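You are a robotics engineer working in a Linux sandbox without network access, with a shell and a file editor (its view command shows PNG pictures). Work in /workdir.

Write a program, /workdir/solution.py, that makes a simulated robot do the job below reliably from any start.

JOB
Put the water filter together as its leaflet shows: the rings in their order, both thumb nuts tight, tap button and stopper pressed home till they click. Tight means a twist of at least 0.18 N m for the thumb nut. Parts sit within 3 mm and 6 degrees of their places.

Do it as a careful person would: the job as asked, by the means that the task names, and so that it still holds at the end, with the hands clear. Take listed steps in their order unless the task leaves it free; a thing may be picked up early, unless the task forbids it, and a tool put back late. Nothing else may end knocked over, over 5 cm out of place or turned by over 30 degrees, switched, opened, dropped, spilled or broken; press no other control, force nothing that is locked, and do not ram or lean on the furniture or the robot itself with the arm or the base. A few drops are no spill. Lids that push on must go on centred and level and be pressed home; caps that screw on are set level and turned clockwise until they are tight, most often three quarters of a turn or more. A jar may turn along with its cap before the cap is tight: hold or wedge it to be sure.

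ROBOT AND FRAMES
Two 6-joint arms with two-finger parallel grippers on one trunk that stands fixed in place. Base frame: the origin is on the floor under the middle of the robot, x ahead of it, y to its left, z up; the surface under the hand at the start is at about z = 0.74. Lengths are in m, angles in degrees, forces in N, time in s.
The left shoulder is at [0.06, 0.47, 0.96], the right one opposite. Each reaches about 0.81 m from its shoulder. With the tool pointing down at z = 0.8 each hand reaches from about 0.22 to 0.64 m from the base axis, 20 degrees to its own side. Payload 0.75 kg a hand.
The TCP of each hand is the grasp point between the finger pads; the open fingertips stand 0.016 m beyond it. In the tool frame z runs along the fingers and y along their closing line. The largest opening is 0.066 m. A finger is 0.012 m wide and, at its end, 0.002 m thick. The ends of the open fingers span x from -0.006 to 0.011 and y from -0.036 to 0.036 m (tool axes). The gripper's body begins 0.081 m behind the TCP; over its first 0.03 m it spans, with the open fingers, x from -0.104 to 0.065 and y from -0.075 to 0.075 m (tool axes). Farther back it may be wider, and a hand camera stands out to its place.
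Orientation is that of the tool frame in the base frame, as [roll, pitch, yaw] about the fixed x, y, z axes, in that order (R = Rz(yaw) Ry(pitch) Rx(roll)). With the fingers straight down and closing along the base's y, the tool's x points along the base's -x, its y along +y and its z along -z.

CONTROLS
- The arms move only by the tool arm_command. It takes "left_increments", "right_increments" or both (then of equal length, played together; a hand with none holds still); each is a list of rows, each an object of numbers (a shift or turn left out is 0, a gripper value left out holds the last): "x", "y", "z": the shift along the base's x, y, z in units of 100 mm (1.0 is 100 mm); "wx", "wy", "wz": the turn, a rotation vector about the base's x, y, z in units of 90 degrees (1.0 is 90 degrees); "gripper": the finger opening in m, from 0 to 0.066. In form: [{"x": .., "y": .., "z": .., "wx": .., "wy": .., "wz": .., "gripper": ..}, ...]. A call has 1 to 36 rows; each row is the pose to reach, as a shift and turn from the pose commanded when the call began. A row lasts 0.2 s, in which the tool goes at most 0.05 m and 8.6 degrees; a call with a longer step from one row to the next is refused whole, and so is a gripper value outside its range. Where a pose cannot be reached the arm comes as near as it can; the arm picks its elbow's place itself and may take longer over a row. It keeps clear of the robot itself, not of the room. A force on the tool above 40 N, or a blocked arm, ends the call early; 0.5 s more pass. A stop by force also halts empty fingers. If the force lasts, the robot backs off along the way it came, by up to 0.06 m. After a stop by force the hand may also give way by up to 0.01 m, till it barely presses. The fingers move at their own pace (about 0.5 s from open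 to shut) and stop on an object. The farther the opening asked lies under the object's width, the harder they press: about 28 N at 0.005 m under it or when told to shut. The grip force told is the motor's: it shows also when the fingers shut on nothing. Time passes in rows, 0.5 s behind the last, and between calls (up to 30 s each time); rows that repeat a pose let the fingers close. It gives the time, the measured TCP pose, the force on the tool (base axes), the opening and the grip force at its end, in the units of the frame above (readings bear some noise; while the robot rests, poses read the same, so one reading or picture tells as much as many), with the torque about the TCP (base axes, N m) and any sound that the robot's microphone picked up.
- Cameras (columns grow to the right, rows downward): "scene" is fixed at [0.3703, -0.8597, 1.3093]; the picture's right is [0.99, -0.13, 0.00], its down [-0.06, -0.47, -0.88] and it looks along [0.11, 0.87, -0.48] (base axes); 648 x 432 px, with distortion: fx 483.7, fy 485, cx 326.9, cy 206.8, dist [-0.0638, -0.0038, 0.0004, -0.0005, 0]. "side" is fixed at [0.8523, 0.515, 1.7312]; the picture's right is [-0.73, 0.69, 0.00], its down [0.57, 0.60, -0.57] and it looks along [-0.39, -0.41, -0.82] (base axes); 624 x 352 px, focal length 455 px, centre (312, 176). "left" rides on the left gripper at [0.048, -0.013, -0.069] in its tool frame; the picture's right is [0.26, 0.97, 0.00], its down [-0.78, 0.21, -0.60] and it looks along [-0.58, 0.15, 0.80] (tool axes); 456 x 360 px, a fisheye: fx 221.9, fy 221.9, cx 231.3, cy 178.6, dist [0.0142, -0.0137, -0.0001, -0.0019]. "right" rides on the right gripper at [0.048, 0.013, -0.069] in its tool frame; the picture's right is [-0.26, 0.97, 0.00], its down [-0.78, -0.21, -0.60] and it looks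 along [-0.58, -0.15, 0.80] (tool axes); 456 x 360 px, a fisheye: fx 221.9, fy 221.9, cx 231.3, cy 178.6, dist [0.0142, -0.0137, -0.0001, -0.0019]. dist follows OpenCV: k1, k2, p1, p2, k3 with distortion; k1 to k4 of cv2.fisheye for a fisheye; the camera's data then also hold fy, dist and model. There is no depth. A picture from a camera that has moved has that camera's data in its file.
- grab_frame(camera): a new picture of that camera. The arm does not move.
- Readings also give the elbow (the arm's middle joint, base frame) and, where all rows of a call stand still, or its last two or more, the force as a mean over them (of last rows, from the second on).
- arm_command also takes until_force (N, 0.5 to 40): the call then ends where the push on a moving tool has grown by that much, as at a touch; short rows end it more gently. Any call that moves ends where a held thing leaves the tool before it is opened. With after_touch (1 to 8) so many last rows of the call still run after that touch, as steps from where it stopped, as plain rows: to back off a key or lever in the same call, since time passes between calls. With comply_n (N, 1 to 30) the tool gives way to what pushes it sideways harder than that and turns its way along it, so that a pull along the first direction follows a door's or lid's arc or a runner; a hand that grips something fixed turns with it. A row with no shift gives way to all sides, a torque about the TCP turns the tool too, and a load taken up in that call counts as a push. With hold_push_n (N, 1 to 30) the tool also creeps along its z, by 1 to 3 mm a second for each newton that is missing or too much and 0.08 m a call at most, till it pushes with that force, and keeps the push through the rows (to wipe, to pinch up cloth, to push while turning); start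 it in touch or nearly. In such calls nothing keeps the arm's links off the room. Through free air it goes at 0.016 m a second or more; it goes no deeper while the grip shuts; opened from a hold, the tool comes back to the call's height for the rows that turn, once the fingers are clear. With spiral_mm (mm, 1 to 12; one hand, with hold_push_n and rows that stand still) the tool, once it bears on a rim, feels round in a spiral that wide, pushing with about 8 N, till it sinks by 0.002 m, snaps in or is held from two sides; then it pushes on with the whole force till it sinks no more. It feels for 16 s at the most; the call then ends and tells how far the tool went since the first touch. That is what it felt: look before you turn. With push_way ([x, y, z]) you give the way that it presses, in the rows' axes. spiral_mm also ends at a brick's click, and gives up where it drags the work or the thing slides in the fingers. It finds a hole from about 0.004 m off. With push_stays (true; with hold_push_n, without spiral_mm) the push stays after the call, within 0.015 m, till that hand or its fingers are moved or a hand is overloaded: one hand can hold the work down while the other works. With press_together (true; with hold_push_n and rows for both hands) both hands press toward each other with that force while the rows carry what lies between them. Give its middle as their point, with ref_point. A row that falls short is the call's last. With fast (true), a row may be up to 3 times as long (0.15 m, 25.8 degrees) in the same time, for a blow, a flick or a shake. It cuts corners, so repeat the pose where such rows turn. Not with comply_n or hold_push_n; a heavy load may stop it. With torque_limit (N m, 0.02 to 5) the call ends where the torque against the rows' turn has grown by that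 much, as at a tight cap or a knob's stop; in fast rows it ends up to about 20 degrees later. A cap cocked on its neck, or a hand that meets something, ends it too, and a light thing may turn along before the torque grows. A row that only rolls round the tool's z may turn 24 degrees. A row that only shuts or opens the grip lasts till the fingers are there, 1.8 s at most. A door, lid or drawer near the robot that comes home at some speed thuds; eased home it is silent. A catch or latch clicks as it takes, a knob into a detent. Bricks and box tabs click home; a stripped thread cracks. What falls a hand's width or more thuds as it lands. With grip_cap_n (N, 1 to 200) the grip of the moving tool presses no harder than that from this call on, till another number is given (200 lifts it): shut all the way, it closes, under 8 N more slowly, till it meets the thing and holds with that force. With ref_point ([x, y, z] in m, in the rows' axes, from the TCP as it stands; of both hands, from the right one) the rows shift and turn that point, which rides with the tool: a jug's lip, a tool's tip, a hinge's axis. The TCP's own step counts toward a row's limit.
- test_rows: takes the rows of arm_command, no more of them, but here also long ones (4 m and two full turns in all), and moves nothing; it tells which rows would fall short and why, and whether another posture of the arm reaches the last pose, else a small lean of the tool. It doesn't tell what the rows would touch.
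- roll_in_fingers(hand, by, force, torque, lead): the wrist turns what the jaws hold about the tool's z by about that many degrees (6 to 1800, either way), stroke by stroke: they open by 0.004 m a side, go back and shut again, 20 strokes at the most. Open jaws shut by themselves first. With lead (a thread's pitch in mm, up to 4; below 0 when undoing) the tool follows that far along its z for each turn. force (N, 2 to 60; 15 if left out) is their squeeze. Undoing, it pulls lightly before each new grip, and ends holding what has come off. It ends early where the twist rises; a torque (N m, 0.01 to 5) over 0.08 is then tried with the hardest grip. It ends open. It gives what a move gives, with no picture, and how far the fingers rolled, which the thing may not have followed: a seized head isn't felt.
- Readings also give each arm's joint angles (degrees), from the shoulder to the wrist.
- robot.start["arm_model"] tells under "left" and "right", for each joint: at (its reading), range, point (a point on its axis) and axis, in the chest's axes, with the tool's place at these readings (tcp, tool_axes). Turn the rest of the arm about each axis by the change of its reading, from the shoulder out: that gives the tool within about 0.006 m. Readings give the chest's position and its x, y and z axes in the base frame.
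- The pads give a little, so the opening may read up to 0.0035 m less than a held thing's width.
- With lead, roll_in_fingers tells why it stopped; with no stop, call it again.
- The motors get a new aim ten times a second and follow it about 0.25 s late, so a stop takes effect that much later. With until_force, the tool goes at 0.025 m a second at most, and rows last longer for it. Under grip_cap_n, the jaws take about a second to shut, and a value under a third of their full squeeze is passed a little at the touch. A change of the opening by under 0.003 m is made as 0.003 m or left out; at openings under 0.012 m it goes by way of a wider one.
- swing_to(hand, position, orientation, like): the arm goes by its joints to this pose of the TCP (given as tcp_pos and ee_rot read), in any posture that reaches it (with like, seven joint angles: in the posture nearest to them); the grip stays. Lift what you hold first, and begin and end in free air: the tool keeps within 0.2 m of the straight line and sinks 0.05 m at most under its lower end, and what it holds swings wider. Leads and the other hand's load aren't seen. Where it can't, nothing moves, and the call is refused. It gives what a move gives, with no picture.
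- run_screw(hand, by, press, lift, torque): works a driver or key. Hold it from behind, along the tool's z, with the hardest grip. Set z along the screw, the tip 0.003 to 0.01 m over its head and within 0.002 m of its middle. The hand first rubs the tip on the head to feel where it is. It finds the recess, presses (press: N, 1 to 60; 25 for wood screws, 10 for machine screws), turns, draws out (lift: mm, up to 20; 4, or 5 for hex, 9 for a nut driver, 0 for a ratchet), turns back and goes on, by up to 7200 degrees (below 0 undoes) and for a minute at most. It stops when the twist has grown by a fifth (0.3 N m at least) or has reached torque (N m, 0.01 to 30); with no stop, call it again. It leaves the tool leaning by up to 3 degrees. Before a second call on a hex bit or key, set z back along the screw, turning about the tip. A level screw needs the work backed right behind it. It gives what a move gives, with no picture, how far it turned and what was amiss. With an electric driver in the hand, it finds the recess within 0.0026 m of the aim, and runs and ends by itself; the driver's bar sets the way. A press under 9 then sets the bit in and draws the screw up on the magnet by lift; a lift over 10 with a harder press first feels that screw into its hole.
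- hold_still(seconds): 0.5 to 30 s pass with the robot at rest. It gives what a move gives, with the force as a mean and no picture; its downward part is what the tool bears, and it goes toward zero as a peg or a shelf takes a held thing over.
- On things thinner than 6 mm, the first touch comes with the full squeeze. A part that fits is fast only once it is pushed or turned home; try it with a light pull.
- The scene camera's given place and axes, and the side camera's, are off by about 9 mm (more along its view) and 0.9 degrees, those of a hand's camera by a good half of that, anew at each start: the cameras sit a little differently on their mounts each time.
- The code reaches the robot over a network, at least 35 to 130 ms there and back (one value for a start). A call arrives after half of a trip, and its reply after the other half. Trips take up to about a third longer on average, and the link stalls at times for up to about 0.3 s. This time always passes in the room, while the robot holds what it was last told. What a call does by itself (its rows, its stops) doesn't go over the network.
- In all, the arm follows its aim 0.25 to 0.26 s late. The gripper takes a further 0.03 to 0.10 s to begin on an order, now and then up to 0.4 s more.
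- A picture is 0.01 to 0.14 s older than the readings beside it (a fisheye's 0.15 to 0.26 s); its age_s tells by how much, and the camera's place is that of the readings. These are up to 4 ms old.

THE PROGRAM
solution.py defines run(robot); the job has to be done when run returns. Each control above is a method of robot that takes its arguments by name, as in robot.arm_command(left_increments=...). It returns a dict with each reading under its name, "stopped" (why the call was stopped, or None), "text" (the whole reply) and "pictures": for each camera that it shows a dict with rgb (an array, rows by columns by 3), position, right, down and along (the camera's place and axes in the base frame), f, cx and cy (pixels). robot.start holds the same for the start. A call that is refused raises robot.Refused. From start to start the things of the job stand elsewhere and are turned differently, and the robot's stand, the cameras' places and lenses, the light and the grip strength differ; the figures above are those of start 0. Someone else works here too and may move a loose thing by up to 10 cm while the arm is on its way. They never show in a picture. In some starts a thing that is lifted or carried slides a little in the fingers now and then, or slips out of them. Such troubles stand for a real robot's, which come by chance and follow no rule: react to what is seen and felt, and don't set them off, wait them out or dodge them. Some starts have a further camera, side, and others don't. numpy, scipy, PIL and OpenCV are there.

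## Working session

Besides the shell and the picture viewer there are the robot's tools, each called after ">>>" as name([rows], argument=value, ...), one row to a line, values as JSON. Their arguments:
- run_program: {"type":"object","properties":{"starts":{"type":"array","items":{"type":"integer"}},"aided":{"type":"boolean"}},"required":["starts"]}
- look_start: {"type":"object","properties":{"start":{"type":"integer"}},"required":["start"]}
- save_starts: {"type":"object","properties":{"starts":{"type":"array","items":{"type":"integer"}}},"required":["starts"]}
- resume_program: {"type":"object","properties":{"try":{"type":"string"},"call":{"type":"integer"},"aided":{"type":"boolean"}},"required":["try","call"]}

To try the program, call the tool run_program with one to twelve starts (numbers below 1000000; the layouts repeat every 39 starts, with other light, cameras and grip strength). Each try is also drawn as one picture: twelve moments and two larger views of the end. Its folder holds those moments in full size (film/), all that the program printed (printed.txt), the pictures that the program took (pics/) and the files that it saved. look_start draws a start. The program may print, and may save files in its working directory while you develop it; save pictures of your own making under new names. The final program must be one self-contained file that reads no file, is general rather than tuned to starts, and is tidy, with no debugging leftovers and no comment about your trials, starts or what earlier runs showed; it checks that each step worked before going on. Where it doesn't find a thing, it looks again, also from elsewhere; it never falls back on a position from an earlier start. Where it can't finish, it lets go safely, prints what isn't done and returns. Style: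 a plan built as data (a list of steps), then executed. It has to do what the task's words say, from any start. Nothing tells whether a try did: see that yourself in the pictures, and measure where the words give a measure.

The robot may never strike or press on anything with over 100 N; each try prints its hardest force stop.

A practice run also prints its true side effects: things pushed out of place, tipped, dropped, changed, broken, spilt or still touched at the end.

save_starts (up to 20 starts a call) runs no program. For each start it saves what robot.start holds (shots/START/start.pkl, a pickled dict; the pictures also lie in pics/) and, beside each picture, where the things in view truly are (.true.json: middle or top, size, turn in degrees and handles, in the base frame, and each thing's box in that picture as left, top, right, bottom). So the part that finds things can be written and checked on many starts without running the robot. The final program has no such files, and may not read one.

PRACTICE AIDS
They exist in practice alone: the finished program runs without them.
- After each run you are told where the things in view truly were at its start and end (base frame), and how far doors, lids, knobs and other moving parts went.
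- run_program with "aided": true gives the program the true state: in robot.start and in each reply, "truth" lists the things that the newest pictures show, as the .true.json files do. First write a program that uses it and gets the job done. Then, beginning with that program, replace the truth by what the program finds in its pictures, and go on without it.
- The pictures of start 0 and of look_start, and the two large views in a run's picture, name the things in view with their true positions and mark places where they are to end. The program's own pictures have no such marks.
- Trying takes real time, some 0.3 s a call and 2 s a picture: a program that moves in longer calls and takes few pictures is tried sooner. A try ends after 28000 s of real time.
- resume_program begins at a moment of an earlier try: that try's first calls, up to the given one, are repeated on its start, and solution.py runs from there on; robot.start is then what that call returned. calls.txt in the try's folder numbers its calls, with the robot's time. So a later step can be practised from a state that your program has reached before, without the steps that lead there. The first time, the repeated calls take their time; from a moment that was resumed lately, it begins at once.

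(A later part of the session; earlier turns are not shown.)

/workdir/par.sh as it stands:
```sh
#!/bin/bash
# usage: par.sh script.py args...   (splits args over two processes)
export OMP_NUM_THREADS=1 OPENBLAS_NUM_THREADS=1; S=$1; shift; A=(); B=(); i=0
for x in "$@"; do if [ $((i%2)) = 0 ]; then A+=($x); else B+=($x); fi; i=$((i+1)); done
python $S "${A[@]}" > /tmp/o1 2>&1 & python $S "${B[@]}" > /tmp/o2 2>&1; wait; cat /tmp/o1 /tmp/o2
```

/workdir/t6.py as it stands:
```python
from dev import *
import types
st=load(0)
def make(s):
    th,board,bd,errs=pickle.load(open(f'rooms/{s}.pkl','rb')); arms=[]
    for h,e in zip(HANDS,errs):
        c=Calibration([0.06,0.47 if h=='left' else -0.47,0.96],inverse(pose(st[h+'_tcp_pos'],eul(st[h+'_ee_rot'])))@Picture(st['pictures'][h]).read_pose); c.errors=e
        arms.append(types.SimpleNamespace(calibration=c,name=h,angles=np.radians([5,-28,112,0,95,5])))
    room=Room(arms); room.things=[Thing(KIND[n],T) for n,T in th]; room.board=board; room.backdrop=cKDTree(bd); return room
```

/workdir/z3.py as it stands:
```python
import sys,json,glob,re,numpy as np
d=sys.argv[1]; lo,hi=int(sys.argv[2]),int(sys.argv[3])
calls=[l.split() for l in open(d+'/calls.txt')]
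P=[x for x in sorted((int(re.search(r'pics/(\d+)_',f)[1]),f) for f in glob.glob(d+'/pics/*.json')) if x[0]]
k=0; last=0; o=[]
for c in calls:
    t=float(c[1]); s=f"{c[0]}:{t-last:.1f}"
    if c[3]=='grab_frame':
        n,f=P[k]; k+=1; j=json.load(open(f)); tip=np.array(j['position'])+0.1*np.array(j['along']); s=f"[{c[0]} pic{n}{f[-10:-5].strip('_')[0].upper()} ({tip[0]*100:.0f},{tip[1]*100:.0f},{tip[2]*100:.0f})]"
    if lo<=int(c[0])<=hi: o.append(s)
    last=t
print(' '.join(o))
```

View /workdir/v/a.png

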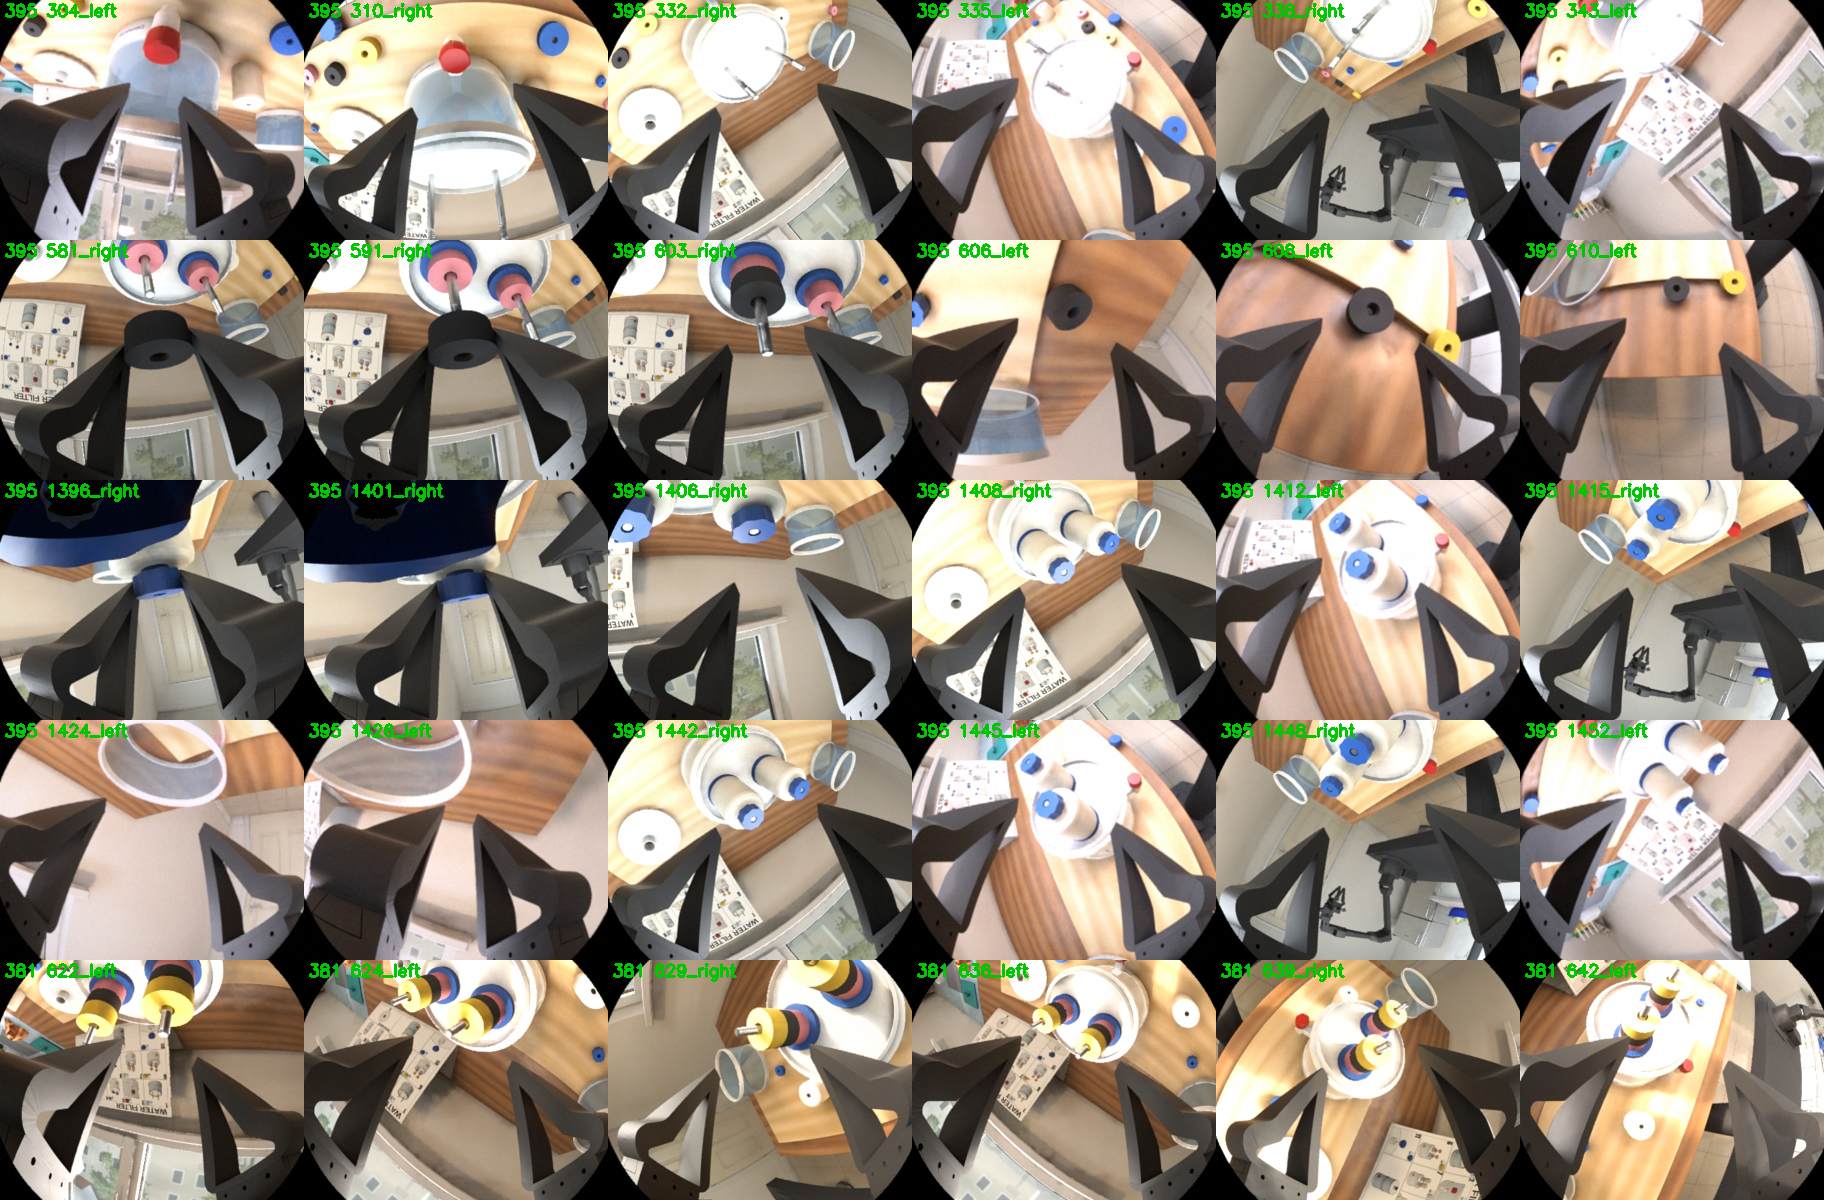

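View /workdir/v/b.png

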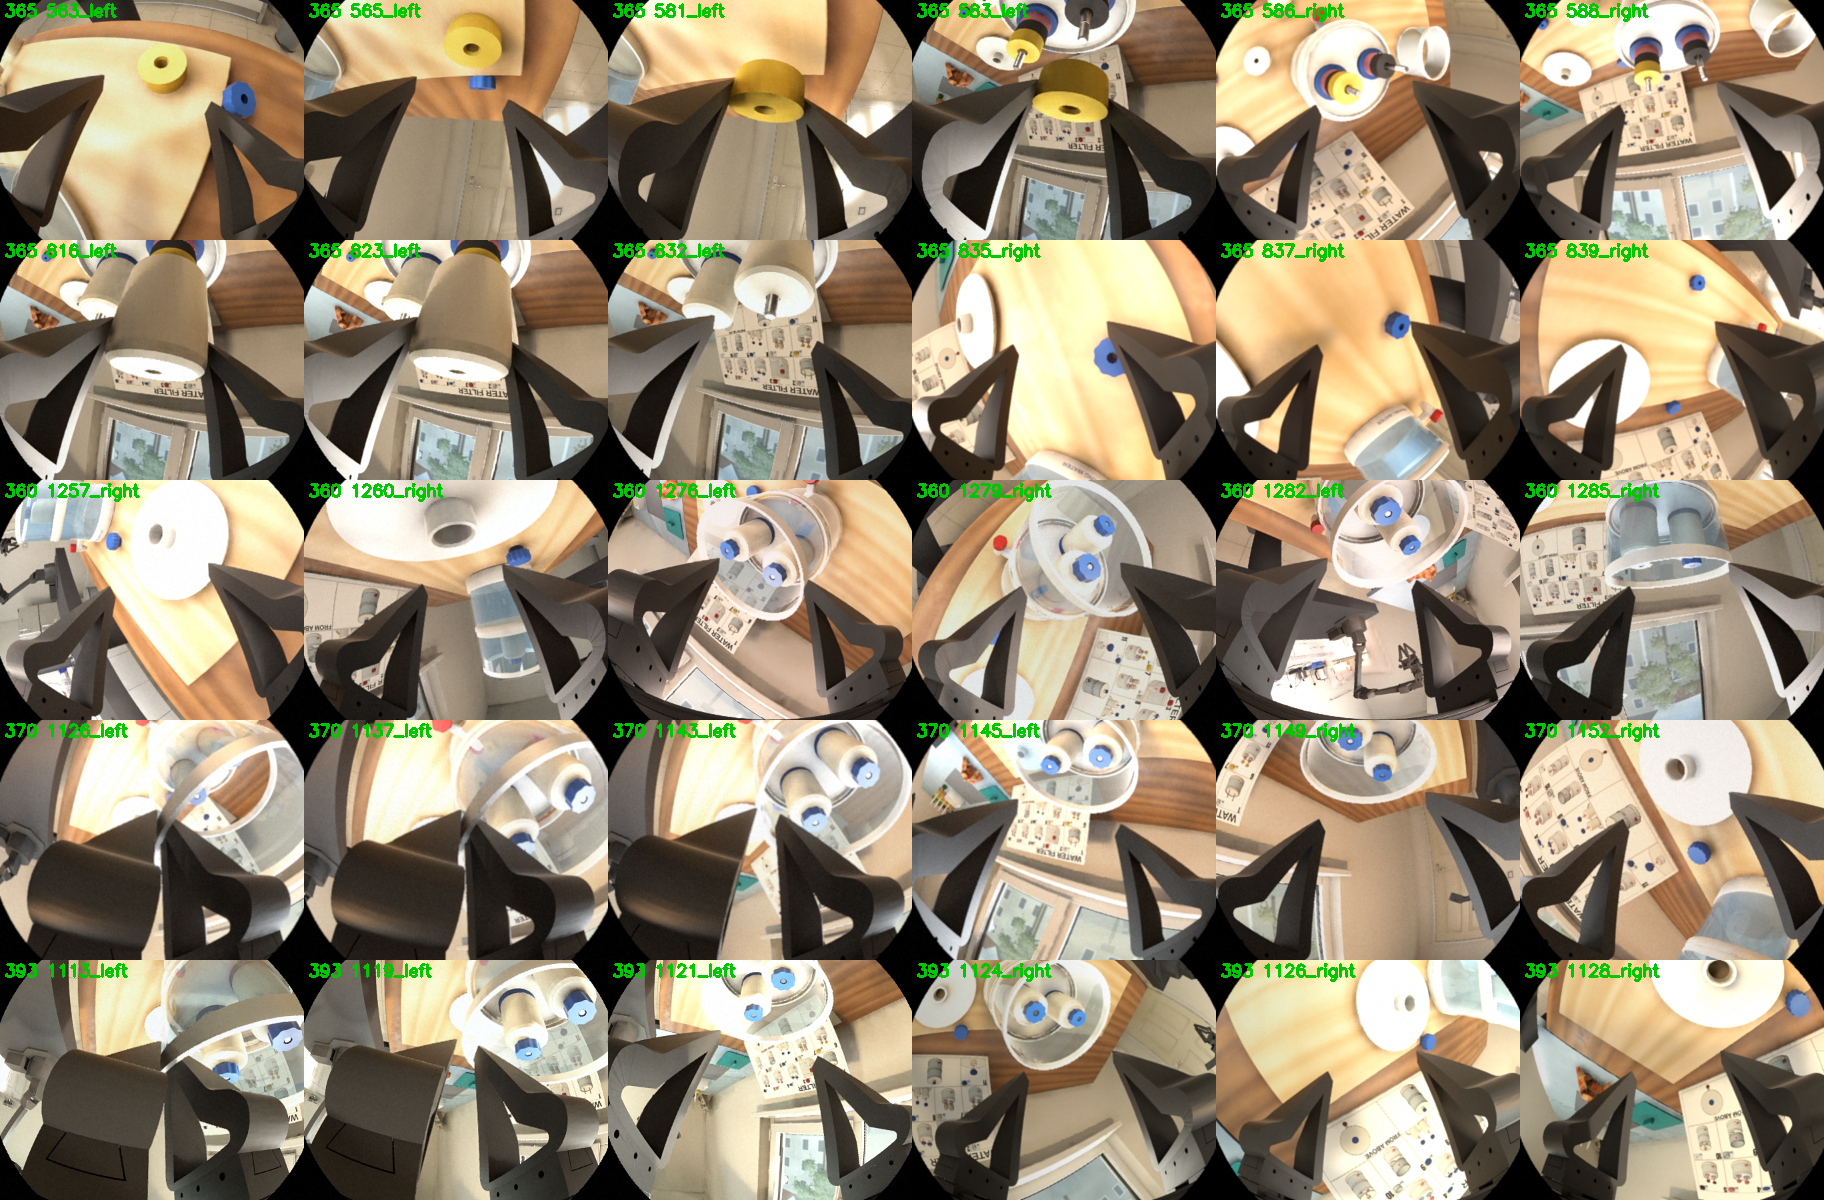

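```bash
cd /workdir && python z3.py runs/052_start360 1170 1215 | cut -c1-700; cat src/*.py > solution.py && python -m py_compile solution.py && echo "long lines: $(awk 'length>120' solution.py | wc -l)" && diff final_052.py solution.py; grep -n "open(\|pickle\|truth\|imwrite\|np.save\|np.load" solution.py; grep -n "print(" solution.py; mkdir -p /tmp/alone && cp solution.py /tmp/alone/ && (cd /tmp/alone && python -c "import solution; print('imports alone;', len(solution.PLAN), 'steps')"); timeout 300 ./par.sh dry.py 1 2 3 5
```

```text
1170:2.9 1171:0.8 1172:0.9 1173:0.9 1174:1.0 1175:0.9 1176:0.8 [1177 pic1241L (53,14,99)] 1178:2.6 1179:0.9 1180:2.2 1181:1.9 1182:1.1 [1183 pic1247L (53,14,103)] 1184:2.0 [1185 pic1249L (51,12,110)] 1186:4.4 1187:4.8 [1188 pic1252R (54,-4,105)] 1189:4.6 [1190 pic1254R (54,-22,90)] 1191:4.1 1192:3.9 [1193 pic1257R (53,-34,84)] 1194:5.9 1195:4.5 [1196 pic1260R (56,-23,83)] 1197:1.9 1198:0.7 1199:1.0 1200:0.9 1201:1.0 1202:0.9 1203:0.7 1204:0.8 1205:1.3 1206:2.4 1207:0.9 1208:1.4 1209:1.3 1210:5.3 1211:4.1 [1212 pic1276L (48,12,104)] 1213:4.3 1214:4.5 [1215 pic1279R (51,-4,100)]
long lines: 0
1739a1740,1750
>     def search_on_tank(self):
>         """Looks for a lost lid on the fitted tank, where it would hide what the base is known by."""
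>         if (TANK, 0) in self.built and self.room.lacks(LID):
>             rim = self.built[TANK, 0].place + TANK.top * UP
>             views = self.look_at(rim + 0.03 * UP, 0.035 + LID.radius, 3)
>             places = [rim, *(rim + aside * slanted(90, heading) for aside in (0.018, 0.036) for heading in HEADINGS)]
>             guesses = [Thing(LID, lying(LID, place, UP, rim[2] - 0.003)) for place in places]
>             score, lid = max((fit_large(views, guess, self.room.things) for guess in guesses), key=lambda fit: fit[0])
>             if score > 0.5:
>                 self.room.things.append(lid)
> 
2212a2224
>                 worker.search_on_tank()
2251:        print(f"The hands are not clear: {error}.")
2253:        print(f"Stopped, because {trouble}. Not done: {', '.join(map(str, to_do))}.")
2255:        print("The filter is put together.")
imports alone; 20 steps
1 L20 base[ 0.52 -0.05]-179 OK Suppe Stap  st124 st100 45s
3 L30 base[0.54 0.01]179 OK st104 st112 30s
2 L31 base[ 0.55 -0.02]-177 OK st112 st100 36s
5 L26 base[ 0.48 -0.07]-178 OK st216 st128 38s
```

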